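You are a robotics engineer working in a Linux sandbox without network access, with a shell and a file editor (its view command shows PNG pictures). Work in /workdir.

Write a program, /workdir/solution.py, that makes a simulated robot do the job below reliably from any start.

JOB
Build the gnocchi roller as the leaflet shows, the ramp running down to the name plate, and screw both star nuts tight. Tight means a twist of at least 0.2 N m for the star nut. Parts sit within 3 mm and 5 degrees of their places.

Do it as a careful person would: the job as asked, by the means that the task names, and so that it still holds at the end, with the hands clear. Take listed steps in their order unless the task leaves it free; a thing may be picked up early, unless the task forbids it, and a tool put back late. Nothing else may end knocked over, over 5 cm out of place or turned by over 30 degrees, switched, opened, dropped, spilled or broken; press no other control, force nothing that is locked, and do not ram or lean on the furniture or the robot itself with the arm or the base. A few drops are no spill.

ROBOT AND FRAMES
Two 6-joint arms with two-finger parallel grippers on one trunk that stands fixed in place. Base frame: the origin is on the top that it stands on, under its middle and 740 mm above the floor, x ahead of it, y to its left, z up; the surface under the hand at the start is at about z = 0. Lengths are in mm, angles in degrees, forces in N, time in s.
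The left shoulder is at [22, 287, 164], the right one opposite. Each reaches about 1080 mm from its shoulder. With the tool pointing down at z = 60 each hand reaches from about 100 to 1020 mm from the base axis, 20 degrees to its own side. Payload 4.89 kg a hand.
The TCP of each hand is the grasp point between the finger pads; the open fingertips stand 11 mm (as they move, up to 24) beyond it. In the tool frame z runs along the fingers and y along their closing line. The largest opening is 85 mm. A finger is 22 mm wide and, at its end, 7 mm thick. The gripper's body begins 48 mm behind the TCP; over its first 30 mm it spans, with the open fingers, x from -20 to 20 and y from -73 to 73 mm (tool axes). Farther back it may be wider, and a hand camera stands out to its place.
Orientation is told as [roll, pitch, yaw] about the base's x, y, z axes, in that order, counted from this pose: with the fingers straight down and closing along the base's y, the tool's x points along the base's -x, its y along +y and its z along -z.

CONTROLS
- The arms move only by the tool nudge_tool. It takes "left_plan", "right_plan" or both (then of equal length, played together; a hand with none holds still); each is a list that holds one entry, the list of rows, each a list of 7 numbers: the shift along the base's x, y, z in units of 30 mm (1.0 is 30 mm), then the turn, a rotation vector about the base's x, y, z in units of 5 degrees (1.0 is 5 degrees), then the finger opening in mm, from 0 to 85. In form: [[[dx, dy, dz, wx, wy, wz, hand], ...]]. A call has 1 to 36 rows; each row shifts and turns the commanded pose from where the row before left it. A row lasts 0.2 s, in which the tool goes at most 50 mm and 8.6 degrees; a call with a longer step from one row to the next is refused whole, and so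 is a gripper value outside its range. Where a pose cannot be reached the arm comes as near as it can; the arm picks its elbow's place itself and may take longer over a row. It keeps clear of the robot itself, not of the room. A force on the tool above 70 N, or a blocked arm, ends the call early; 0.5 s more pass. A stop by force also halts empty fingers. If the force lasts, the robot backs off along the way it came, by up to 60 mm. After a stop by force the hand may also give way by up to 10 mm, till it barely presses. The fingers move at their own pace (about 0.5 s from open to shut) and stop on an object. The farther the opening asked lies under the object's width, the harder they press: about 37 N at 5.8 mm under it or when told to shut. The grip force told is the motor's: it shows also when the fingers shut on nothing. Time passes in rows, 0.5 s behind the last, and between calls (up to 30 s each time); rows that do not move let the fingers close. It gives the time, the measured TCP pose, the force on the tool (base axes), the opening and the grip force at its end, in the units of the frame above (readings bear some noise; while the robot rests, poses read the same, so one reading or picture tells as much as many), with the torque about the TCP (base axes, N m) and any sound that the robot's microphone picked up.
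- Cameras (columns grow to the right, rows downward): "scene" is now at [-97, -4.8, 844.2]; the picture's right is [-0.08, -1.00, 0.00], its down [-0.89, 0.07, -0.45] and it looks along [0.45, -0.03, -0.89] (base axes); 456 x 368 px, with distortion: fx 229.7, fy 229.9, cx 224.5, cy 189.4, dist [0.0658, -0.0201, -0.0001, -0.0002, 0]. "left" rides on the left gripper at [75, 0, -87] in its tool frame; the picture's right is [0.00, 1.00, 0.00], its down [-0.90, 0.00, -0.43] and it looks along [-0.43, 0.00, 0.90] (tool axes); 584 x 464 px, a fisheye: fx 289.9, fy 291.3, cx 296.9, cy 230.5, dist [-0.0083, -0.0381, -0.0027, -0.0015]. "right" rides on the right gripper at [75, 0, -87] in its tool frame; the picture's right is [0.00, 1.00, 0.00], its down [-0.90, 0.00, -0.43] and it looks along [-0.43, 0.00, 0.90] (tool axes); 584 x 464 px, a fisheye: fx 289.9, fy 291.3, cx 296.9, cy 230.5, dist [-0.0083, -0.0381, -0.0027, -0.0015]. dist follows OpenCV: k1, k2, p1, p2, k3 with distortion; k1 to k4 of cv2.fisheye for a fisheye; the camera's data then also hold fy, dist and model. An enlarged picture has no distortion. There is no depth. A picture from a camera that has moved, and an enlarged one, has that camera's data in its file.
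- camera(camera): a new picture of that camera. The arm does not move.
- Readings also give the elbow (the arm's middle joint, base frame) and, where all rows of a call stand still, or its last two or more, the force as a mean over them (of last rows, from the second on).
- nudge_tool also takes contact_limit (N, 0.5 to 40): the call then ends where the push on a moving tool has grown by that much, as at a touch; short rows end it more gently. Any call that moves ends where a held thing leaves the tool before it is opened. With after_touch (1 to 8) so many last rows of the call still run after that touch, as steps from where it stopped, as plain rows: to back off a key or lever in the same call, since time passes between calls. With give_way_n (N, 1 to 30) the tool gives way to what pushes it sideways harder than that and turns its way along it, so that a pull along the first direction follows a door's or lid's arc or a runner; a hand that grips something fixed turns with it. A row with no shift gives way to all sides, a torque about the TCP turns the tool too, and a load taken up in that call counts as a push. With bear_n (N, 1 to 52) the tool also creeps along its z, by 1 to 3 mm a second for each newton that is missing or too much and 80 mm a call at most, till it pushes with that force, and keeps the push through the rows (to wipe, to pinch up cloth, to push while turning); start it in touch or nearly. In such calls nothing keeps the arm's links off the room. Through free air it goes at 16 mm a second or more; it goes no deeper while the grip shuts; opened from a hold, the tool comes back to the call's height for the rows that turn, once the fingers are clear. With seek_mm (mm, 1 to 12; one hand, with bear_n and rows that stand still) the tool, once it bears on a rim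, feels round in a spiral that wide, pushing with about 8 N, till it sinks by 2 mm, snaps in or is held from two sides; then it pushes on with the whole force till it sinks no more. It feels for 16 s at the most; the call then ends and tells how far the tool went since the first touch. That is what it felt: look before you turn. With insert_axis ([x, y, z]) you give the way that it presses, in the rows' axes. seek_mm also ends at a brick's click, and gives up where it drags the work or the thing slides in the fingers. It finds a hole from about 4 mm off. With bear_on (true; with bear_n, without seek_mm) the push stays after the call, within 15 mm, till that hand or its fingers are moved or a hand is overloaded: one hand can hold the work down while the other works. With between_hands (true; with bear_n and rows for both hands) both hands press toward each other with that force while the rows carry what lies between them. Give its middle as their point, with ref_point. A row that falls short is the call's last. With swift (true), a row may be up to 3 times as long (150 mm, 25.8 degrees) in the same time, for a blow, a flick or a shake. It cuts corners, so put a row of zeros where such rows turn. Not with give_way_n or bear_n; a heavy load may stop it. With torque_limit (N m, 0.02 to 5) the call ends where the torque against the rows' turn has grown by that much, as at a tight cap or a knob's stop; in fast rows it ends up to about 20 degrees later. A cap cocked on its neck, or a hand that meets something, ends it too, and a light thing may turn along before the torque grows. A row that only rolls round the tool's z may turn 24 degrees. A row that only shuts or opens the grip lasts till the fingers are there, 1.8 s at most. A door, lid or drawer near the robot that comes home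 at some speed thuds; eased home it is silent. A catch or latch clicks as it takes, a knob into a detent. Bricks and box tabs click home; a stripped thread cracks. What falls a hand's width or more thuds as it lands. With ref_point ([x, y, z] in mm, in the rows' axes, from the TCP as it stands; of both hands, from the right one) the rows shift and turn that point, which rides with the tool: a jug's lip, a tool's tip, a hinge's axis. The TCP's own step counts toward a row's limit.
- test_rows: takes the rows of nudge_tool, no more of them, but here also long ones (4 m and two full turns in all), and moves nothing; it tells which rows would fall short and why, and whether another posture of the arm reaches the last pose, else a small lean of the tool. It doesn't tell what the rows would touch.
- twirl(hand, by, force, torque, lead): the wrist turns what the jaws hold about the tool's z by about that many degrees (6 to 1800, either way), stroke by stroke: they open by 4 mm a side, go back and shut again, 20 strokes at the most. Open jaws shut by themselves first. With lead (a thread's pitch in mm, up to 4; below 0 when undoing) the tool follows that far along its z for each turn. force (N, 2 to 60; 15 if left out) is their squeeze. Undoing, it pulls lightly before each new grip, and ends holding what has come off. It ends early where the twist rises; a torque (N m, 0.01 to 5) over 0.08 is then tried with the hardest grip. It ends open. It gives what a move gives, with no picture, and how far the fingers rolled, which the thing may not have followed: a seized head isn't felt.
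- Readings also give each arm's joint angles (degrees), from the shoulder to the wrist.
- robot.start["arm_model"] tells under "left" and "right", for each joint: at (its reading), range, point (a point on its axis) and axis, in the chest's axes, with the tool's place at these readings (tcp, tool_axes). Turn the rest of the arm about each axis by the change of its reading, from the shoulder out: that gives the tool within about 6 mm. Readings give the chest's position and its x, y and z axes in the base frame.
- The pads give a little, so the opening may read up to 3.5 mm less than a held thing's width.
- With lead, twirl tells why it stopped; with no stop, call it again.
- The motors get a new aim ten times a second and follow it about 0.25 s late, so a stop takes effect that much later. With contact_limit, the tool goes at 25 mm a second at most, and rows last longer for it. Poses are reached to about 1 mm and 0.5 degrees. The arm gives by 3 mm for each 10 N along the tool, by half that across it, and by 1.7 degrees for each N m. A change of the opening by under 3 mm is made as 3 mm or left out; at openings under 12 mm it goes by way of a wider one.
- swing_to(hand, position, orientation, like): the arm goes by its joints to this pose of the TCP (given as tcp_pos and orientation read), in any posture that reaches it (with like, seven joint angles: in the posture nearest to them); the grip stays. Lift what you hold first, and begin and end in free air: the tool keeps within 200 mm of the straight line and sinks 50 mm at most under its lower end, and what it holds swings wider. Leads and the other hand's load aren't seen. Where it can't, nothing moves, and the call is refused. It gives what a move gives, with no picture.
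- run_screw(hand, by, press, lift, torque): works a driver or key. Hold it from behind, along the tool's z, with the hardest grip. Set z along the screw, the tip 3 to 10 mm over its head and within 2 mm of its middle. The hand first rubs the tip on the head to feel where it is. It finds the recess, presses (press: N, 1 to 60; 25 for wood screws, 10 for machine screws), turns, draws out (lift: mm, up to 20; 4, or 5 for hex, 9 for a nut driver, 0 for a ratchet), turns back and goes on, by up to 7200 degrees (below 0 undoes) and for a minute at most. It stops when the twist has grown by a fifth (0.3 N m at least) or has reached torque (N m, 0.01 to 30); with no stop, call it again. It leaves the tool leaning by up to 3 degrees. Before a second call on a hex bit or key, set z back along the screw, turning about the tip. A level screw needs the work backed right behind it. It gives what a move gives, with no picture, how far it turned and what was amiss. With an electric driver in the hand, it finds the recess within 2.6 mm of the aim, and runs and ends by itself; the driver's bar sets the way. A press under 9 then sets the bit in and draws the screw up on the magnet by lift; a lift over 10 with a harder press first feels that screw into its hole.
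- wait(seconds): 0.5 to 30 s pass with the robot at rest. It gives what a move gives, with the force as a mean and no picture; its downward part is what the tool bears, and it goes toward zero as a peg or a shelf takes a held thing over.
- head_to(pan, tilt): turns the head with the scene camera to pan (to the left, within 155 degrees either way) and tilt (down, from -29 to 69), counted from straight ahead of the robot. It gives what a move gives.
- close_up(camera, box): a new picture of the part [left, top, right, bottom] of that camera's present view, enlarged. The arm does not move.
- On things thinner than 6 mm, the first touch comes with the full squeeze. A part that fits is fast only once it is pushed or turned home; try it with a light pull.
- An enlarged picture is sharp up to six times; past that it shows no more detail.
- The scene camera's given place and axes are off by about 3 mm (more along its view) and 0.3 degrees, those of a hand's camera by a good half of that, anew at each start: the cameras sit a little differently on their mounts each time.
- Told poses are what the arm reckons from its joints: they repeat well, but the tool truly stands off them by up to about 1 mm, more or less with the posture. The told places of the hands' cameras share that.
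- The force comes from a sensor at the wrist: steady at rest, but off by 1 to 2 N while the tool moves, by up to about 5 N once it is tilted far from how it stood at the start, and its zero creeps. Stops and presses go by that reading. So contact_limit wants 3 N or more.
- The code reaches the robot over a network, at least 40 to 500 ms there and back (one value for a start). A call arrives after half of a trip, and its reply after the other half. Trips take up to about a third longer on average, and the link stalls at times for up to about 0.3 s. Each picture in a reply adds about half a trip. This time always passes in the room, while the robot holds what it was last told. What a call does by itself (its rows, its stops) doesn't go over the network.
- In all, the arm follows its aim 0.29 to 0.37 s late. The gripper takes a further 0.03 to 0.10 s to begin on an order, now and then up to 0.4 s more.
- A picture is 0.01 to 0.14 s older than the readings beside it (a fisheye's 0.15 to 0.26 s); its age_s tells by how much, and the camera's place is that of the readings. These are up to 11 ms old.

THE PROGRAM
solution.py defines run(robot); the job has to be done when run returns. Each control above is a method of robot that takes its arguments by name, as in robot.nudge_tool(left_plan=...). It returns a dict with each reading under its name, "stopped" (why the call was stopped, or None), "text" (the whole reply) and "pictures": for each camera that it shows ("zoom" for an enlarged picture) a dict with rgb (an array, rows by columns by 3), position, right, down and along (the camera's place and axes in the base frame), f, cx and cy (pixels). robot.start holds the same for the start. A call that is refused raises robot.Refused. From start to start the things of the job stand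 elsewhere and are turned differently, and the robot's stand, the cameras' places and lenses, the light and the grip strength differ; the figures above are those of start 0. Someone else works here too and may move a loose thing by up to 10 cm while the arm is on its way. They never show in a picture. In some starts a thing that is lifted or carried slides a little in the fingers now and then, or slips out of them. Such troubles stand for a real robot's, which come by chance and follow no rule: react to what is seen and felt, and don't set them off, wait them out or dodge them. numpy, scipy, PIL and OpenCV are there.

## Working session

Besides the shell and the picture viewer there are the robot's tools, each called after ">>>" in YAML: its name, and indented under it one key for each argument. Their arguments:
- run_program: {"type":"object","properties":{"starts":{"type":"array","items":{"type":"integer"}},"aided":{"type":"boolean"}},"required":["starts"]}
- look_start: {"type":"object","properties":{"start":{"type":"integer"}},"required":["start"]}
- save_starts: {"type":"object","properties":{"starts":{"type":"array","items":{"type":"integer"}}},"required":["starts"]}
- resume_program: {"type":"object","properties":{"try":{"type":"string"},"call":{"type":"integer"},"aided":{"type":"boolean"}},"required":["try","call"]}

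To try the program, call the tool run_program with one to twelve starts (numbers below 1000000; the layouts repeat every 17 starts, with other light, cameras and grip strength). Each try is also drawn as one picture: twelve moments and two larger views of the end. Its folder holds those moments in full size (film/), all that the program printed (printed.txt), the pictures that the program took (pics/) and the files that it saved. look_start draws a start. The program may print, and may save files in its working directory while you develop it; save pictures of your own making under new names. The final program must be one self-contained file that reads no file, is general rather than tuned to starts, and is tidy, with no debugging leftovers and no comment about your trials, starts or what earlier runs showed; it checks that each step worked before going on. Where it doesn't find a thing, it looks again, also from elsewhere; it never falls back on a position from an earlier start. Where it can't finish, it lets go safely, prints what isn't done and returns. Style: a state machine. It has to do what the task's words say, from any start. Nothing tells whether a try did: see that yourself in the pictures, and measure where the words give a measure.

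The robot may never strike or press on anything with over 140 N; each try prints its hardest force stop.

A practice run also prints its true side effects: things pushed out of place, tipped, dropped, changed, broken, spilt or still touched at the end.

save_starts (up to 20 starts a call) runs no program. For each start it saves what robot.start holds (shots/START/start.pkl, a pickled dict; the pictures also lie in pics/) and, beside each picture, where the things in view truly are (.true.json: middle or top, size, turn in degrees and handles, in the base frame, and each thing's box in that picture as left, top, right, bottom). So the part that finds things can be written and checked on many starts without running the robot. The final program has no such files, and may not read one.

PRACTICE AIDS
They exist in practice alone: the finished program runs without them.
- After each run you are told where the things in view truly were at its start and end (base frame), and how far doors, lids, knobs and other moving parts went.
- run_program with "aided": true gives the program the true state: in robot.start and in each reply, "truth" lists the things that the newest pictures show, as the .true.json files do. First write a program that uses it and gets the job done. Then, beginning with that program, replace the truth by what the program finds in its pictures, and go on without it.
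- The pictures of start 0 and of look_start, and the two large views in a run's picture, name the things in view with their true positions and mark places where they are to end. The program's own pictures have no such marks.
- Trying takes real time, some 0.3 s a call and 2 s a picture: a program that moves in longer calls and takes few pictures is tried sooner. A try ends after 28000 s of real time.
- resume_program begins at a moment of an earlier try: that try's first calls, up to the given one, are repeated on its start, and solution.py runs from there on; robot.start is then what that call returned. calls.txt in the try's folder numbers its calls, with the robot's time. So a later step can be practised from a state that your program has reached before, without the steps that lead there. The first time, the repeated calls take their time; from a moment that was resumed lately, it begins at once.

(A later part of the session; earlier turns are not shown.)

```bash
cd /workdir && cat src/i_job.py
```

```text
# ---------------------------------------------------------------- the job

SQUEEZE = 10.0
PITCH, TIGHT = 1.25, 0.3
PATIENCE = 15


class State(enum.Enum):
    """Each state is run by the method of Job that it names."""
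    START = "start"
    CALIBRATE = "calibrate"
    SURVEY = "survey"
    FIND = "find"
    CHOOSE = "choose"
    INSPECT = "inspect"
    MAKE_ROOM = "make_room"
    DRAG = "drag"
    APPROACH = "approach"
    GRASP = "grasp"
    CARRY = "carry"
    INSERT = "insert"
    SET_DOWN = "set_down"
    SCREW = "screw"
    RELEASE = "release"
    VERIFY = "verify"
    RECOVER = "recover"
    FINISH = "finish"
    GIVE_UP = "give_up"
    DONE = None


class Job:
    def __init__(self, robot):
        self.robot, self.body, self.world = robot, Body(robot), World()
        self.steps = list(STEPS)
        self.calibrated = False
        self.hand = None       # the hand that is at work; the other one is parked
        self.part = None       # the part that it deals with
        self.plan, self.purpose = None, Purpose.MOUNT
        self.seat = None       # the plan's place, as seen from the base
        self.hold = None       # the part's pose in the tool frame, while it is held
        self.gripped = None    # that pose as the grasp, or the last slide, left it
        self.tight = False
        self.setbacks = self.misses = 0

    def run(self):
        state = State.START
        while state is not State.DONE:
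            state = state if self.setbacks < PATIENCE else State.GIVE_UP
            try:
                state = getattr(self, state.value)()
            except (Setback, self.robot.Refused) as reason:
                print(f"Setback in {state.name}: {reason}")
                state, self.setbacks = State.RECOVER, self.setbacks + 1

    @property
    def step(self):
        return self.steps[0]

    # ---- getting about

    def room(self):
        return Room(self.world, self.hand, None if self.hold is None else self.part)

    def go(self, pose):
        stops = self.room().route(self.hand.pose, pose, self.hold)
        if stops is None:
            raise Setback("there is no clear way")
        self.hand.travel(stops)

    def go_to_see(self, point, distance, turned=0.0):
        """Takes the hand's camera over a point, the hand turned by at least so much. Tells whether it could."""
        room = self.room()
        for pose in room.viewpoints(point, distance):
            stops = between(pose, self.hand.pose)[1] >= turned and room.way_to(pose)
            if stops:
                self.hand.travel(stops)
                return True
        return False

    def park(self):
        if self.hand:
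            self.hand.travel(self.room().way_back(PARKS[self.hand.name]))
            self.hand.trail, self.hand = [], None

    def let_go(self, opening):
        """Opens the fingers and draws them back. Returns why they stopped early, or None."""
        hand, self.hold = self.hand, None
        hand.grip(opening)
        back = backed(hand.pose, BACK_OFF)
        return hand.feel(back, 12, step=5) if self.room().arm_gaps(back[None])[0][0] > 0 else None

    def use(self, hand):
        if hand is not self.hand:
            self.park()
            self.hand = hand

    def hands_for(self, point):
        """Both hands, the one that sees a point more easily first."""
        def strain(hand):
            room = Room(self.world, hand)
            return room.strain(np.array(room.viewpoints(point, 250) + [np.eye(4)])).min()
        return sorted(self.body.hands, key=lambda hand: strain(hand) + np.linalg.norm(hand.arm.root - point) / 300)

    def send_to_see(self, point, distance):
        for hand in self.hands_for(point):
            self.use(hand)
            if self.go_to_see(point, distance):
                return True
        return False

    # ---- looking

    def look_round(self, thing, seen):
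        """This sighting or, if it leaves doubt, a better one from a wider picture."""
        if seen.match < SURE:
            found = self.world.find(thing, self.hand.look(thing.corners, 200, tiles=2), ranks=3)
            return found if found.merit > max(SURE, seen.merit + 0.05) else seen
        return seen

    def expect(self, thing, view, least=FOUND):
        seen = self.look_round(thing, self.world.locate(thing, view))
        if seen.merit < least:
            if thing in self.world.parts:
                self.world.forget(thing)
            raise Setback(f"the {thing.kind.name} is not where it was")
        thing.put(seen.pose)

    def examine(self, margin):
        """Measures the part and what stands round it with the hand's camera."""
        world, part = self.world, self.part
        view = self.hand.look(part.corners, margin)
        for thing in world.standing(part, world.leaflet, world.mast):
            if thing.hulls.distance(part.corners, 80.0).min() < 60:
                seen = world.track(thing, view)
                if thing in world.parts and seen.seen > 0.6:
                    seen = world.locate(thing, view)
                if seen.edges > 0.55 and seen.seen > (0.1 if thing in world.boards else 0.4):
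                    thing.put(seen.pose)
        self.expect(part, view)

    def holding(self):
        return self.hold is not None and self.hand.gap > self.plan.grasp.width - 0.6 * SQUEEZE

    def measure_hold(self, view):
        """Finds where the part sits in the fingers; it may have slid along them or turned between them."""
        tool, shape, alone = self.hand.pose, self.part.shape, Hulls()
        if not self.holding():
            raise Setback("the part has left the fingers")
        seen, again = (fit(shape, tool @ hold, view, alone, [2, 1, 2, 1, 2, 1], tool)
                       for hold in (self.gripped, self.hold))
        seen = again if again.merit > seen.merit + 0.03 else seen
        if seen.merit < 0.75:
            pivot = apply(self.gripped, self.plan.grasp.point)
            shifts = lattice(17.5, 17.5, 2.5)[:, [0, 2, 1]] @ tool[:3, :3].T
            candidates = []
            for angle in range(-48, 49, 4):
                pose = tool @ shift(*pivot) @ rot_y(angle) @ shift(*-pivot) @ self.gripped
                merits = rate_shifts(shape, pose, shifts, view, alone, 2.5)
                candidates.append((merits.max(), shift(*shifts[merits.argmax()]) @ pose))
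            slid = max((fit(shape, pose, view, alone, [4, 1, 4, 1, 4, 1], tool, FINE)
                        for _, pose in sorted(candidates, key=lambda candidate: -candidate[0])[:6]), key=merit)
            if slid.merit > max(FOUND, seen.merit + 0.03 + 0.005 * min(sum(between(slid.pose, seen.pose)), 20)):
                seen, self.gripped = slid, inv(tool) @ slid.pose
        if seen.merit > 0.35:
            self.hold = inv(tool) @ seen.pose
        self.part.pose = tool @ self.hold

    def sight_seat(self):
        """Measures the held part and the base in one picture. Returns the tool pose that seats the part."""
        world, base = self.world, self.world.base
        view = self.hand.look(np.r_[base.corners, apply(self.hand.pose @ self.hold, self.part.shape.corners)])
        self.measure_hold(view)
        seen = self.look_round(base, world.track(base, view))
        if seen.match < FOUND:
            raise Setback("the base is not where it was")
        base.put(seen.pose)
        place = base.pose @ self.seat
        if self.step.kind is PUSHER:
            expected = base.pose @ next(step.place for step in STEPS if step.kind is HOPPER)
            hopper = fit(HOPPER.shape, expected, view, self.part.hulls, [1, 1, 0.3, 0.2, 0.2, 1.5], reaches=FINE)
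            place = hopper.pose @ inv(expected) @ place
        return place @ inv(self.hold)

    def sight_seated(self):
        """Measures the base, and the part as it sits at its place. Tells whether the picture showed it."""
        world, part = self.world, self.part
        view = self.hand.look(np.r_[world.base.corners, part.corners])
        seen = world.track(world.base, view)
        if seen.match > 0.6:
            world.base.put(seen.pose)
        place = world.base.pose @ self.step.place
        if part.kind is NUT:
            poses = [lifted(place, height) @ rot_z(spin) for height in np.arange(0, 12, 1.5) for spin in leans(30, 12)]
            seen = world.pick_out(part, view, poses, [0.7, 0.7, 2, 1, 1, 15])
        else:
            spin_slack = 1.5 if part.kind.axis is None else 8
            poses = [part.pose] + [place @ rot_x(spin) @ way for spin in self.step.spins for way in part.kind.doubles]
            seen = world.pick_out(part, view, poses, [1.5, 1.5, 2, spin_slack, spin_slack, 1.5])
        if seen.merit > 0.58:
            part.put(seen.pose)
        return seen.merit > 0.58

    def offset(self, part):
        return part.kind.offset(part.pose, self.world.base.pose @ self.step.place)

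    def on_rod(self, part):
        sideways, upward, angle = self.offset(part)
        return part.kind is NUT and sideways < 3 and upward < 10 and angle < 8

    def seated(self, part):
        if part.kind is NUT:
            return self.tight and self.on_rod(part)
        sideways, upward, angle = self.offset(part)
        return sideways < 3 and abs(upward) < 2.2 and angle < 3.5

    # ---- planning

    def candidates(self):
        """The loose parts that would do for the step; a nut that is on its rod already has no rival."""
        parts = [part for part in self.world.loose() if part.kind is self.step.kind]
        return [part for part in parts if self.on_rod(part)] or parts

    def lost(self):
        return self.world.leaflet.pose is None or self.world.base.pose is None or (
            self.calibrated and not self.candidates())

    def places(self, part, purpose):
        """Where a part may go for a purpose. A resting place costs the more, the harder it is to go on from there."""
        if purpose is Purpose.MOUNT:
            step = next(step for step in self.steps if step.kind is part.kind)
            return [Place(part.pose, 0.0)] if self.on_rod(part) else final_places(self.world, step)
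        places = resting_places(self.world, part, part.kind.ways_down(purpose))
        costs = np.array([place.cost + DETOURS[purpose] for place in places])
        for after in list(Purpose)[:purpose] * bool(places):
            goals = self.places(part, after)
            for room in [Room(self.world, hand, part, share=1.0) for hand in self.body.hands if goals]:
                costs = np.minimum(costs, room.prospects(part.kind.grasps_for(after), places, goals))
        return [Place(place.pose, cost) for place, cost in zip(places, costs)]

    def tasks(self):
        """The parts that may be picked up next, and what for. What lies in the way is put aside first."""
        in_the_way = self.world.in_the_way(self.step) if self.setbacks < PATIENCE // 3 else []
        return (in_the_way, ASIDE) if in_the_way else (self.candidates(), list(Purpose))

    def best_plan(self, hands, parts, purposes):
        """The cheapest plan and its purpose. The more a part has been handled, the less a detour is worth."""
        best = None, None
        for purpose, part in itertools.product(purposes, parts):
            detour = DETOURS[purpose] * (1 + part.handled)
            if not best[0] or best[0].cost > detour + EASIEST * purpose:
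                places = [place._replace(cost=place.cost + detour) for place in self.places(part, purpose)]
                for room in (Room(self.world, hand, part, share=1.0) for hand in hands):
                    plan = places and room.plan(part.kind.grasps_for(purpose), places)
                    if plan and (not best[0] or plan.cost < best[0].cost):
                        best = plan, purpose
        return best

    def plan_onward(self, purposes):
        """Plans anew for the part as it is held now; the last resort is to put it back. Tells whether it could."""
        self.part.pose = self.hand.pose @ self.hold
        grasp = self.plan.grasp._replace(pose=inv(self.hold))
        for purpose in purposes:
            places = self.places(self.part, purpose) + [Place(self.part.taken_from[-1], 30)] * (purpose is Purpose.MOVE)
            plan = places and self.room().plan([grasp], places, holding=True)
            if plan:
                self.adopt(plan, purpose)
                return True
        return False

    def adopt(self, plan, purpose):
        self.use(plan.hand)
        self.plan, self.part, self.purpose = plan, plan.part, purpose
        self.seat = inv(self.world.base.pose) @ plan.place

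    # ---- the states

    def start(self):
        """Lifts both hands out of the head's view and finds the base and the leaflet."""
        for hand in self.body.hands:
            hand.travel([PARKS[hand.name]])
            hand.trail.clear()
        self.body.face_table()
        view = self.body.survey()
        self.body.camera.balance(view)
        self.world.leaflet.pose = self.world.base.pose = None
        self.world.find_landmarks(view)
        return State.FIND if self.lost() else State.CALIBRATE

    def calibrate(self):
        """Sights the base from two sides with each hand, then with the head, to learn how the cameras sit."""
        base, others = self.world.base, self.world.hulls(self.world.base)
        for hand in self.body.hands:
            self.use(hand)
            sightings = []
            for turned in (0, 115):
                if self.go_to_see(base.middle, 260, turned):
                    view = hand.look(base.corners, 25)
                    hand.camera.balance(view)
                    self.expect(base, view, SURE)
                    sightings.append((view, base.pose))
            correction, base.pose = calibrate(sightings, base.shape, levelled(base.pose), others,
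                                              (1.2, 1.2, 2, 0.12, 0.12, 0.12), (5, 5, 0.3, 0.1, 0.1, 3))
            for view, _ in sightings:
                view.correct(correction)
                if between(correction, np.eye(4))[0] > 12 or judge(base.shape, base.pose, view, others).merit < SURE:
                    raise Setback("the views of the base do not agree")
            hand.camera.correction = correction
        self.park()
        view = self.body.survey()
        seen = self.world.locate(base, view)
        if seen.merit < FOUND or between(seen.pose, base.pose)[0] > 20:
            raise Setback("the head does not see the base where the hands did")
        self.body.camera.correction, _ = calibrate([(view, seen.pose)], base.shape, base.pose, others,
                                                   (3, 3, 4, 0.3, 0.3, 0.3), (0.4, 0.4, 0.3, 0.1, 0.1, 0.1))
        view.correct(self.body.camera.correction)
        self.calibrated, self.world.leaflet.pose, self.setbacks = True, None, 0
        self.world.take_stock(view)
        self.world.remember(view)
        return State.FIND if self.lost() else State.CHOOSE

    def survey(self):
        """Checks from above that all things stand where they did."""
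        self.park()
        self.plan = None
        self.world.review(self.body.survey())
        return State.FIND if self.lost() else State.CHOOSE

    def find(self):
        """Looks over the table with the hands' cameras for what the head did not find."""
        for spot in TABLE_MIDDLE + sorted(lattice(200, 450, 200)[::2], key=np.linalg.norm):
            if self.send_to_see(spot, 430):
                view = self.hand.look(spot[None], 400, tiles=2)
                if self.calibrated:
                    self.world.take_stock(view, ranks=3)
                else:
                    self.world.find_landmarks(view)
                if not self.lost():
                    return State.CHOOSE if self.calibrated else State.CALIBRATE
        self.setbacks += PATIENCE // 3
        raise Setback("something that is needed is nowhere to be seen")

    def choose(self):
        """Picks a part, a hand and a grasp. A part that lies badly is first put down in a better way."""
        plan, purpose = self.best_plan([self.hand] if self.hand else self.body.hands, *self.tasks())
        if plan and (not self.hand or plan.cost < (self.plan.cost + 3 if self.plan else 5)):
            self.adopt(plan, purpose)
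            return State.APPROACH
        if self.hand:
            self.park()
            return State.CHOOSE
        return State.INSPECT

    def inspect(self):
        """Takes a closer look at a part that there seems to be no way to handle."""
        parts, self.setbacks = self.tasks()[0], self.setbacks + 2
        self.part, self.plan = parts[self.setbacks // 2 % len(parts)], None
        if self.setbacks >= PATIENCE or not self.send_to_see(self.part.middle, 270):
            raise Setback(f"there is no way to handle the {self.part.kind.name}")
        self.examine(60)
        self.park()
        return State.CHOOSE if self.best_plan(self.body.hands, *self.tasks())[0] else State.MAKE_ROOM

    def make_room(self):
        """Puts aside what lies against the part."""
        plan, purpose = self.best_plan(self.body.hands, self.world.beside(self.part), ASIDE)
        if not plan:
            return State.DRAG
        self.adopt(plan, purpose)
        return State.APPROACH

    def drag(self):
        """Slides the part, under the shut fingers, to where there is more room to take it."""
        part = self.part
        rooms = [Room(self.world, hand, part, share=1.0) for hand in self.body.hands]
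        places = sliding_places(self.world, part, rooms)
        drag = min(filter(None, [room.drag(places) for room in rooms]), key=lambda drag: drag.cost, default=None)
        if not drag:
            return State.INSPECT
        self.use(drag.hand)
        hand, hand.opening = self.hand, 0.0
        self.go(backed(drag.pose, 20))
        if not hand.feel(backed(drag.pose, -15), 4, step=1.5):
            raise Setback("the fingers did not meet the part")
        hand.follow(straight(hand.pose, shift(*drag.way) @ hand.pose, 4, 5)[1:], bear_n=8, contact_limit=25)
        hand.feel(backed(hand.pose, BACK_OFF), 12, step=5)
        part.taken_from.append(part.pose)
        part.pose = shift(*drag.way) @ part.pose
        return State.SURVEY

    def approach(self):
        """Looks at the part from above the things, and again from close by."""
        hand, part, grasp = self.hand, self.part, self.plan.grasp
        hand.opening, planned = self.plan.opening, part.pose
        for high in (True, False):
            hover = backed(part.pose @ grasp.pose, HOVER)
            self.go(self.room().above(hover) if high else hover)
            self.examine(70 if high else 35)
            distance, angle = between(planned, part.pose)
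            if distance > 15 or angle > 15:
                self.setbacks += 1
                return State.CHOOSE
        if self.seated(part):
            return State.VERIFY
        room, pick = Room(self.world, hand, part), part.pose @ grasp.pose
        fingers = room.fingers(pick, grasp)
        if not np.isfinite(fingers.cost) or not hand.reaches([pick]):
            self.setbacks += 1
            return State.CHOOSE
        hand.opening = fingers.opening
        return State.GRASP

    def grasp(self):
        hand, grasp = self.hand, self.plan.grasp
        pick = self.part.pose @ grasp.pose
        hand.move(backed(pick, HOVER - 10))
        hand.settle(backed(pick, 40), 0.5)
        stopped = hand.feel(pick, 8, step=4)
        if stopped or between(hand.pose, pick)[0] > 3:
            raise Setback(f"the fingers did not get round the part: {stopped}")
        hand.grip(grasp.width - SQUEEZE)
        if abs(hand.gap - grasp.width) > 4:
            raise Setback(f"the fingers shut to {hand.gap:.0f} mm instead of {grasp.width:.0f}")
        hold = inv(hand.pose) @ self.part.pose
        self.hold = self.gripped = shift(y=-apply(hold, grasp.point)[1]) @ hold
        self.part.taken_from.append(self.part.pose)
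        self.misses = 0
        return State.SCREW if self.on_rod(self.part) else State.CARRY

    def carry(self):
        """Lifts the part and takes it over its place."""
        hand = self.hand
        if hand.pose[2, 3] < self.room().above(hand.pose, self.hold)[2, 3] - 15:
            stopped = hand.feel(lifted(hand.pose, 22), 20, step=5)
            if stopped:
                raise Setback(stopped)
        self.go(self.room().above(self.plan.place @ inv(self.hold), self.hold))
        return State.INSERT if self.purpose is Purpose.MOUNT else State.SET_DOWN

    def line_up(self, sight, height):
        """Brings the part to this height over its place, by what sight() measures. Returns the tool's goal."""
        hand = self.hand
        for _ in range(6):
            goal = sight()
            hover = lifted(goal, height)
            distance, angle = between(hand.pose, hover)
            if distance < 2.5 and angle < 1.5:
                return goal
            over = lifted(hover, max(0, hand.pose[2, 3] - hover[2, 3]))
            distance, angle = between(hand.pose, over)
            if distance > 15 or angle > 10:
                self.go(self.room().above(goal, self.hold))
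                continue
            room = self.room()
            if not np.isfinite(room.fingers(goal, self.plan.grasp).cost + room.strain(goal[None])[0]):
                raise Setback("the hand would not fit at the place with the part held so")
            hand.settle(over, 0.7)
            stopped = hand.feel(hover, 10, step=5)
            if stopped:
                raise Setback(stopped)
        raise Setback("the part does not come to rest over its place")

    def insert(self):
        """Lowers the part into its place, by feel."""
        hand, kind = self.hand, self.part.kind
        goal = self.line_up(self.sight_seat, kind.entry + 10)
        hand.settle(lifted(goal, kind.entry + 3), 0.3)
        hand.feel(lifted(goal, -3), 8)
        short = hand.pose[2, 3] - goal[2, 3]
        if not self.holding():
            raise Setback("the part has left the fingers")
        if kind is NUT and 2 < short < 9:
            return State.SCREW
        if kind is not NUT and (short < 2.5 or short < kind.entry / 3 and self.misses):
            return State.RELEASE
        raise Setback(f"the part stopped {short:.1f} mm above its place")

    def set_down(self):
        """Puts the part down, to take it anew."""
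        def sight():
            self.measure_hold(self.hand.look(apply(self.hand.pose @ self.hold, self.part.shape.corners), 20))
            return self.plan.place @ inv(self.hold)

        goal = self.line_up(sight, 12)
        self.hand.feel(lifted(goal, -6), 4, step=1.5)
        if not self.holding():
            raise Setback("the part has left the fingers")
        if self.hand.pose[2, 3] > goal[2, 3] + 7 and not self.misses:
            raise Setback("something is in the way under the part")
        return State.RELEASE

    def screw(self):
        """Twirls the nut down its rod till the twist says that it is tight."""
        hand, nut = self.hand, self.part
        nut.pose, self.hold, self.tight = hand.pose @ self.hold, None, False
        for _ in range(8):
            reply = self.body.call("twirl", hand=hand.name, by=1080, force=15, torque=TIGHT, lead=PITCH)
            hand.opening = hand.gap
            if not self.sight_seated() or not self.on_rod(nut):
                raise Setback("the nut is not on its rod")
            if "torque asked" in (reply["stopped"] or "") and self.offset(nut)[1] < 2.2:
                self.tight = True
                return State.RELEASE
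            place = lifted(self.world.base.pose @ self.step.place, max(0, self.offset(nut)[1]))
            upright = aligning(hand.pose[:3, 2], -UP) @ shift(*-hand.pose[:3, 3]) @ hand.pose
            hand.settle(shift(*apply(place, self.plan.grasp.pose[2, 3] * UP)) @ upright, 0.7)
        raise Setback("the nut does not get tight")

    def release(self):
        hand = self.hand
        if self.hold is not None:
            self.part.pose = hand.pose @ self.hold
        fingers = Room(self.world, hand, self.part).fingers(hand.pose, self.plan.grasp)
        stopped = self.let_go(fingers.opening or self.plan.release)
        if stopped:
            raise Setback(stopped)
        return State.VERIFY

    def verify(self):
        """Checks that the part stands as it was put."""
        part, self.plan = self.part, None
        if self.purpose is not Purpose.MOUNT:
            self.examine(40)
            self.setbacks += 1
            return State.CHOOSE
        for attempt in range(3):
            if attempt and not self.go_to_see(part.middle, 230, turned=55):
                break
            if self.sight_seated() and self.seated(part):
                print(f"The {self.step.name} is in place.")
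                self.world.mount(part)
                self.steps.pop(0)
                self.setbacks, self.tight = 0, False
                for hand in self.body.hands:
                    hand.shunned.clear()
                return State.SURVEY if self.steps else State.FINISH
        self.examine(60)
        print(f"The {self.step.name} does not sit right.")
        self.setbacks += 1
        return State.CHOOSE

    def recover(self):
        """Goes on with the part if it is still held, and else draws the hand back for a new survey."""
        hand = self.hand
        if hand:
            hand.shunned.append(hand.pose)
        if self.holding():
            self.misses += 1
            hand.feel(self.room().above(hand.pose, self.hold), 25, step=5)
            if self.plan_onward(list(Purpose)[self.purpose is not Purpose.MOUNT or self.misses > 2:]):
                return State.CARRY
            raise Setback("there is no place for the part that is held")
        dropped = self.hold is not None
        if dropped:
            self.part.pose, self.hold = hand.pose @ self.hold, None
        if hand and hand.pose[2, 3] < self.room().above(hand.pose, headroom=10)[2, 3]:
            self.let_go(max(self.plan.opening if self.plan else 0, hand.gap + 5))
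        if dropped and self.purpose is Purpose.MOUNT and self.offset(self.part)[0] < 10:
            self.part.pose = self.world.base.pose @ self.seat
            return State.VERIFY
        return State.SURVEY if self.calibrated else State.START

    def finish(self):
        self.park()
        print("The gnocchi roller is built.")
        return State.DONE

    def give_up(self):
        """Puts down what is held, parks the hands and tells what is left."""
        print("Not done: " + ", ".join(step.name for step in self.steps))
        try:
            if self.holding():
                if self.plan_onward(ASIDE):
                    self.go(self.room().above(self.plan.place @ inv(self.hold), self.hold))
                self.hand.feel(lifted(self.hand.pose, -self.hand.pose[2, 3]), 5, step=4)
            if self.hand:
                self.let_go(self.hand.gap + 14)
            self.park()
        except (Setback, self.robot.Refused) as reason:
            print(f"The hand could not be parked: {reason}")
        return State.DONE


def run(robot):
    Job(robot).run()
```

```bash
cd /workdir && cat src/g_world.py
```

```text
# ---------------------------------------------------------------- what stands where

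FOUND, SURE, PLAIN = 0.5, 0.66, 0.8
FINE = (2, 1.2, 0.8, 0.6)
UNSEEN = Sighting(None, 0.0, 0.0, 0.0)


class Thing:
    """Its pose is None while it is not known to lie anywhere. Clarity is how well the head last saw it."""

    def __init__(self, kind, pose=None):
        self.kind, self.shape, self.pose, self.clarity = kind, kind.shape, pose, 0.0
        self.taken_from = []

    @property
    def handled(self):
        return len(self.taken_from)

    @property
    def hulls(self):
        return self.shape.hulls.moved(self.pose)

    @property
    def corners(self):
        return apply(self.pose, self.shape.corners)

    @property
    def middle(self):
        return apply(self.pose, self.shape.middle)

    def has_lain(self, pose):
        """How often it has lain much like this, the present time included."""
        return sum(self.kind.apart(pose, other) < 0.6 * self.shape.radius for other in [*self.taken_from, self.pose])

    def put(self, pose):
        self.pose = pose if self.pose is None else self.kind.nearest(pose, self.pose)


def merit(sighting):
    return sighting.merit


class Relief:
    """The heights of things over the table, each top widened by a margin or, if that is below 0, narrowed."""

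    cell = 2.0

    def __init__(self, hulls, margin, floor=0.0):
        self.size = int(2 * TABLE_REACH / self.cell)
        self.heights = np.full((self.size, self.size), floor, np.float32)
        for corners in sorted((solid.corners for solid in hulls.solids), key=lambda c: c[:, 2].max()):
            if corners[:, 2].max() < 180:
                cv2.fillConvexPoly(self.heights, cv2.convexHull(self.cells(corners)), float(corners[:, 2].max()))
        width = 2 * round(abs(margin) / self.cell) + 1
        self.heights = (cv2.dilate if margin > 0 else cv2.erode)(self.heights, np.ones((width, width)))

    def cells(self, points):
        cells = (points[..., :2] - TABLE_MIDDLE[:2] + TABLE_REACH) / self.cell + 0.5
        return cells.astype(np.int32).clip(0, self.size - 1)

    def under(self, points):
        cells = self.cells(points)
        return self.heights[cells[..., 1], cells[..., 0]]


class World:
    """The base carries the parts that are mounted; the list of parts holds the loose ones."""

    def __init__(self):
        self.base, self.leaflet = Thing(BASE), Thing(LEAFLET)
        self.boards = [Thing(FRAME_BOARD), Thing(ROLLER_BOARD)]
        self.parts = [Thing(step.kind) for step in STEPS]
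        self.mast = Thing(MAST, np.eye(4))
        self.background = None    # the head's last view with nothing amiss, and where it showed no loose part
        self.refuted = []         # points at which a part was expected in vain

    def standing(self, *without):
        things = [self.base, self.leaflet, *self.boards, *self.parts, self.mast]
        return [thing for thing in things if thing.pose is not None and thing not in without]

    def loose(self, *without):
        return [part for part in self.standing(*without) if part in self.parts]

    def hulls(self, *without):
        return sum((thing.hulls for thing in self.standing(*without)), Hulls())

    def top(self, *without):
        """The height of the tallest thing but the leaflet."""
        things = self.standing(self.leaflet, self.mast, *without)
        return max([ROD_TOP] + [apply(thing.pose, thing.shape.points)[:, 2].max() for thing in things])

    def inland(self, points):
        """How far points lie at least from the table's edge, to go by the things that stand on it."""
        feet = np.concatenate([thing.corners[:, :2] for thing in self.standing(*self.parts)])
        sides = ConvexHull(feet).equations
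        return -(points[..., :2] @ sides[:, :2].T + sides[:, 2]).max(-1)

    def in_the_way(self, step):
        """The loose parts of other kinds that lie under a step's part when that is in its place, or in its swing."""
        place, shape = self.base.pose @ step.place, step.kind.shape
        cover = cKDTree(apply(place, shape.points)[:, :2])
        swing = sum((shape.hulls.moved(place @ rot_x(spin)) for spin in step.spins), Hulls())
        others = {part: apply(part.pose, part.shape.points) for part in self.loose() if part.kind is not step.kind}
        return [part for part, points in others.items()
                if cover.query(points[:, :2])[0].min() < 8 or swing.distance(points).min() < 6]

    def beside(self, thing):
        """The loose parts that lie close against a thing."""
        hulls = thing.hulls
        return [part for part in self.loose(thing) if hulls.distance(apply(part.pose, part.shape.points)).min() < 25]

    def forget(self, part):
        self.refuted.append(part.middle)
        part.pose = None

    def mount(self, part):
        self.parts.remove(part)
        self.base.shape = self.base.shape.carrying(part.shape, inv(self.base.pose) @ part.pose)

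    def relief(self, thing):
        """What the thing may lie on; till the boards are found, a part is taken to lie on one."""
        if thing not in self.parts:
            return Relief(Hulls(), 0)
        floor = BOARD_TOP * any(board.pose is None for board in self.boards)
        return Relief(self.hulls(thing, *self.loose()), -4, floor)

    def likely_spots(self, thing, view, middle=TABLE_MIDDLE, reach=TABLE_REACH, count=4):
        """Patches of the thing's size and colour, or just new ones, that no known thing accounts for.
        The nearer to the base, the likelier."""
        shape, colour = thing.shape, thing.kind.colour
        coloured = shape.skin_points[shape.skin_colours == colour]
        extent = np.sqrt(np.sort(coloured.var(0))[1:].mean())
        step = float(np.clip(extent / 5, 2.5, 8))
        points = middle * [1, 1, 0] + lattice(reach, reach, step)
        points[:, 2] = self.relief(thing).under(points) + np.abs(coloured[:, 2]).mean()
        view = view.without([part.corners for part in self.loose(thing)])
        paint, misleading = np.float32(view.pick(view.paints[colour], view.project(points))), (colour, "paper")
        if view.changed is not None and thing in self.parts:
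            paint, misleading = np.maximum(paint, 0.35) * view.is_new(points), (colour,)
        paint *= view.shows(points)
        for other in self.standing(thing):
            showing = np.flatnonzero(paint > 0.1)
            behind = unit(points[showing] - view.eye) * 250 * (other.kind.colour in misleading)
            paint[showing] *= ~other.hulls.hides(points[showing] + behind, view.eye, 3.0)
        if self.base.pose is not None:
            paint /= 1 + (np.linalg.norm(points - self.base.middle, axis=1) / 550) ** 4
        side = int(np.sqrt(len(points)))
        patch, surround = (cv2.GaussianBlur(paint.reshape(side, side), (0, 0), width * extent / step,
                                            borderType=cv2.BORDER_CONSTANT) for width in (0.8, 2.5))
        paint, spots = patch - surround, []
        while len(spots) < count and paint.max() > 0.05:
            row, column = np.unravel_index(paint.argmax(), paint.shape)
            spots.append(points[row * side + column])
            cv2.circle(paint, (int(column), int(row)), int(1.5 * extent / step + 2), 0, -1)
        return spots

    def search(self, thing, view, spots, rests):
        """The best sighting of a thing near any of these spots, lying in any of these ways."""
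        kind, shape = thing.kind, thing.shape
        others, relief = self.hulls(thing), self.relief(thing)
        view = view.without([part.corners for part in self.loose(thing)])
        step = float(np.clip(shape.radius / 18, 2.5, 8))
        feet = np.r_[some(shape.corners, 40), some(shape.skin_points, 60)]
        candidates = []
        for spot, rest in itertools.product(spots, rests):
            upright = rest[2, 2] > 0.999
            period = 360 / sum(like[2, 2] > 0.999 for like in kind.likenesses) if upright else 360
            shifts = spot + lattice(kind.spread, kind.spread, step)
            for yaw in np.arange(0, max(period, 60), np.clip(110 * step / shape.radius, 4, 15)):
                pose = rot_z(yaw) @ rest @ shift(*-kind.key)
                low = apply(pose, feet)
                shifts[:, 2] = (relief.under(low + shifts[:, None]) - low[:, 2]).max(1) - kind.sink * upright
                merits = rate_shifts(shape, pose, shifts, view, others, step)
                candidates.append((merits.max(), shift(*shifts[merits.argmax()]) @ pose, upright))
        tried, best = [], UNSEEN
        for _, pose, upright in sorted(candidates, key=lambda candidate: -candidate[0])[:120]:
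            if len(tried) < 10 and all(kind.apart(pose, other) > 2.5 * step for other in tried):
                tried.append(pose)
                tilt = 0.5 if upright else 6.0
                sighting = fit(shape, pose, view, others, [6, 6, 4 if thing.handled else 1.5, tilt, tilt, 8],
                               reaches=(1.5 * step, step, 2, 1.2, 0.8))
                best = max(best, self.weighed(thing, sighting, view, others), key=merit)
        return best

    def weighed(self, thing, seen, view, others):
        """A part cannot lie inside other things, nor have come where the picture is as before.
        Its colour tells nothing where that is all round it, too."""
        if thing not in self.parts:
            return seen
        skin = apply(seen.pose, thing.shape.skin_points)
        outline = cv2.convexHull(np.float32(view.project(skin)))[:, 0]
        outline = np.linspace(outline, np.roll(outline, 1, 0), 4, endpoint=False).reshape(-1, 2)
        surround = view.pick(view.paints[thing.kind.colour], 1.4 * outline - 0.4 * outline.mean(0)).mean()
        seen.colour = min(seen.colour, max(0.0, 1.2 - 1.4 * float(surround)))
        middle = apply(seen.pose, thing.shape.middle)
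        seen.edges *= 0.8 ** sum(np.linalg.norm(point - middle) < 15 for point in self.refuted)
        flesh = apply(seen.pose, thing.shape.skin_points - 3 * thing.shape.skin_normals)
        sunk = np.minimum(others.distance(flesh), flesh[:, 2] + 3) < -1
        shown = skin[unhidden(skin, view, others)]
        return seen if sunk.mean() < 0.06 and view.is_new(shown).sum() > 0.6 * len(shown) else UNSEEN

    def track(self, thing, view):
        """A sighting of a thing at its last place. Edges that run side by side are easily taken for each
        other, so a fit that leaves doubt is begun again from the likeliest shifts."""
        shape, others, pose, slack = thing.shape, self.hulls(thing), levelled(thing.pose), [4, 4, 0.5, 0.2, 0.2, 2]
        if thing in self.parts:
            tilt = 1.5 if thing.pose[2, 2] > 0.999 else 6.0
            pose, slack = thing.pose, [5, 5, 1.5, tilt, tilt, 5]
        best, shifts = fit(shape, pose, view, others, slack), lattice(12, 12, 1.5)
        for yaw in (0, 1.2, -1.2):
            if best.merit < PLAIN and best.seen > 0.05:
                turned = shift(*thing.middle) @ rot_z(yaw) @ shift(*-thing.middle) @ pose
                merits = rate_shifts(shape, turned, shifts, view, others, 1.5)
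                for _ in range(2):
                    start = shifts[merits.argmax()]
                    merits[np.linalg.norm(shifts - start, axis=1) < 3.1] = 0
                    best = max(best, fit(shape, shift(*start) @ turned, view, others, slack, reaches=FINE), key=merit)
        return best

    def locate(self, thing, view):
        """A sighting of a thing at or near its last place, however it lies."""
        seen, spots = self.track(thing, view), [apply(thing.pose, thing.kind.key)]
        if seen.merit < (0.75 if thing in self.parts else FOUND):
            spots += self.likely_spots(thing, view, spots[0], 45.0, 1) if thing in self.parts else []
            found = self.search(thing, view, spots, thing.kind.rests_to(3))
            seen = found if found.merit > seen.merit + 0.03 else seen
        seen = self.or_fallen(seen, thing, view, spots) if seen.merit < 0.75 else seen
        return self.reconsidered(seen, thing, view) if thing.handled or thing is self.base else seen

    def reconsidered(self, seen, thing, view):
        """A thing may lie nearer, farther or another way up than it seems to at first."""
        others, sight = self.hulls(thing), unit(view.eye - apply(seen.pose, thing.shape.middle))
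        poses = [shift(*step * sight) @ seen.pose @ double for step in leans(16, 8) for double in thing.kind.doubles]
        fits = [fit(thing.shape, pose, view, others, [5, 5, 4, 6, 6, 5]) for pose in poses]
        better = [found for found in fits if found.merit > seen.merit + 0.03 and found.seen > seen.seen - 0.08]
        return max(better, key=merit, default=seen)

    def or_fallen(self, seen, thing, view, spots):
        """This sighting, or a clearly better one of a part that has been handled and now lies askew."""
        found = self.search(thing, view, spots, thing.kind.tumbles) if thing.handled else UNSEEN
        return found if found.merit > max(0.6, seen.merit + 0.04) else seen

    def pick_out(self, thing, view, poses, slack):
        """The best sighting of a thing that should be close to one of these poses."""
        others = self.hulls(thing)
        poses = sorted(poses, key=lambda pose: -judge(thing.shape, pose, view, others).merit)
        return max((fit(thing.shape, pose, view, others, slack) for pose in poses[:3]), key=merit)

    def find(self, thing, view, ranks=2):
        """Searches at the thing's last place and round it, then on the boards, then all over the table."""
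        areas = [(board.pose[:3, 3], 200.0, 3) for board in self.boards if board.pose is not None]
        areas = areas * (thing in self.parts) + [(TABLE_MIDDLE, TABLE_REACH, 4)]
        best, rests = UNSEEN, thing.kind.rests_to(ranks)
        if thing.pose is not None:
            best = self.search(thing, view, [apply(thing.pose, thing.kind.key)], rests)
            areas.insert(0, (thing.pose[:3, 3], 140.0 + thing.kind.spread, 3))
        for area in areas:
            if best.merit < SURE:
                best = max(best, self.search(thing, view, self.likely_spots(thing, view, *area), rests), key=merit)
        if best.merit < SURE and thing.handled:
            return self.or_fallen(best, thing, view, self.likely_spots(thing, view, count=2))
        return self.along_card(best.pose, view) if thing is self.leaflet and best.pose is not None else best

    def along_card(self, pose, view):
        """The leaflet faces the work. Its ruled lines pass for its ends: of all shifts along it, the one that
        explains most wins."""
        others, pose = self.hulls(self.leaflet), pose @ rot_z(180 * (apply(inv(pose), TABLE_MIDDLE)[1] > 0))
        fits = [fit(LEAFLET.shape, levelled(pose @ shift(x)), view, others, [6, 6, 1, 0.3, 0.3, 3], reaches=(9, 5, 2))
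                for x in leans(240)]
        best = max(fits, key=lambda sighting: sighting.match ** 2 * sighting.seen)
        return fit(LEAFLET.shape, levelled(best.pose), view, others, [4, 4, 0.5, 0.2, 0.2, 2])

    def find_board(self, board, view):
        """A board is looked for under the first part that it holds."""
        kind, seat = board.kind.seats[0]
        anchor = max([self.search(part, view, [spot], [turn(rotvec(seat))]) for part in self.parts if part.kind is kind
                      for spot in self.likely_spots(part, view, count=5)] + [UNSEEN], key=merit)
        if anchor.merit > FOUND:
            board.pose = levelled(anchor.pose @ inv(seat))
            seen = self.locate(board, view)
            if seen.merit < 0.35:
                seen = self.search(board, view, anchor.pose[:3, 3] + lattice(90, 90, 90), board.kind.rests[0])
            if seen.merit > 0.35:
                board.put(seen.pose)

    def find_landmarks(self, view):
        for thing in (self.leaflet, self.base):
            if thing.pose is None:
                self.note(thing, self.find(thing, view))
                if thing.pose is not None:
                    self.note(thing, self.track(thing, view))

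    def take_stock(self, view, ranks=2):
        """Finds what the view shows of all that has no known place: first on the boards' holders, then anywhere."""
        self.find_landmarks(view)
        for board in self.boards:
            if board.pose is None:
                self.find_board(board, view)
            for (kind, seat), part in itertools.product(board.kind.seats, self.parts):
                if part.kind is kind and part.pose is None and board.pose is not None:
                    self.note(part, self.search(part, view, [apply(board.pose @ seat, kind.key)], kind.rests[0]))
        for part in sorted(self.parts, key=lambda part: -part.shape.radius):
            if part.pose is None:
                self.note(part, self.find(part, view, ranks))

    def note(self, thing, seen):
        if seen.merit > FOUND:
            thing.put(seen.pose)
            thing.clarity = seen.merit

    def review(self, view):
        """Checks all things against the head's view, and searches for those that have moved."""
        doubtful = []
        if self.background:
            view.compare(*self.background)
        for thing in self.standing(self.mast):
            seen = self.track(thing, view)
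            if seen.merit < max(0.35, 0.8 * thing.clarity):
                doubtful.append((thing, seen))
            elif np.linalg.norm((apply(seen.pose, thing.shape.corners) - thing.corners)[:, :2], axis=1).max() > 8:
                self.note(thing, seen)
            else:
                thing.clarity = seen.merit
        for thing, seen in doubtful:
            found = self.find(thing, view, ranks=3)
            if found.merit > max(FOUND, seen.merit + 0.1):
                self.note(thing, found)
            elif seen.merit > 0.4 or seen.seen < 0.25:
                thing.clarity = seen.merit
            elif thing not in (self.leaflet, *self.boards):
                thing.pose = None
        self.take_stock(view, ranks=3 if doubtful else 2)
        self.remember(view)

    def remember(self, view):
        """Keeps the head's view, if it shows all parts, to tell later what has changed."""
        if len(self.loose()) == len(self.parts):
            self.background = view.tone, view.without([part.corners for part in self.parts], 12).open
```

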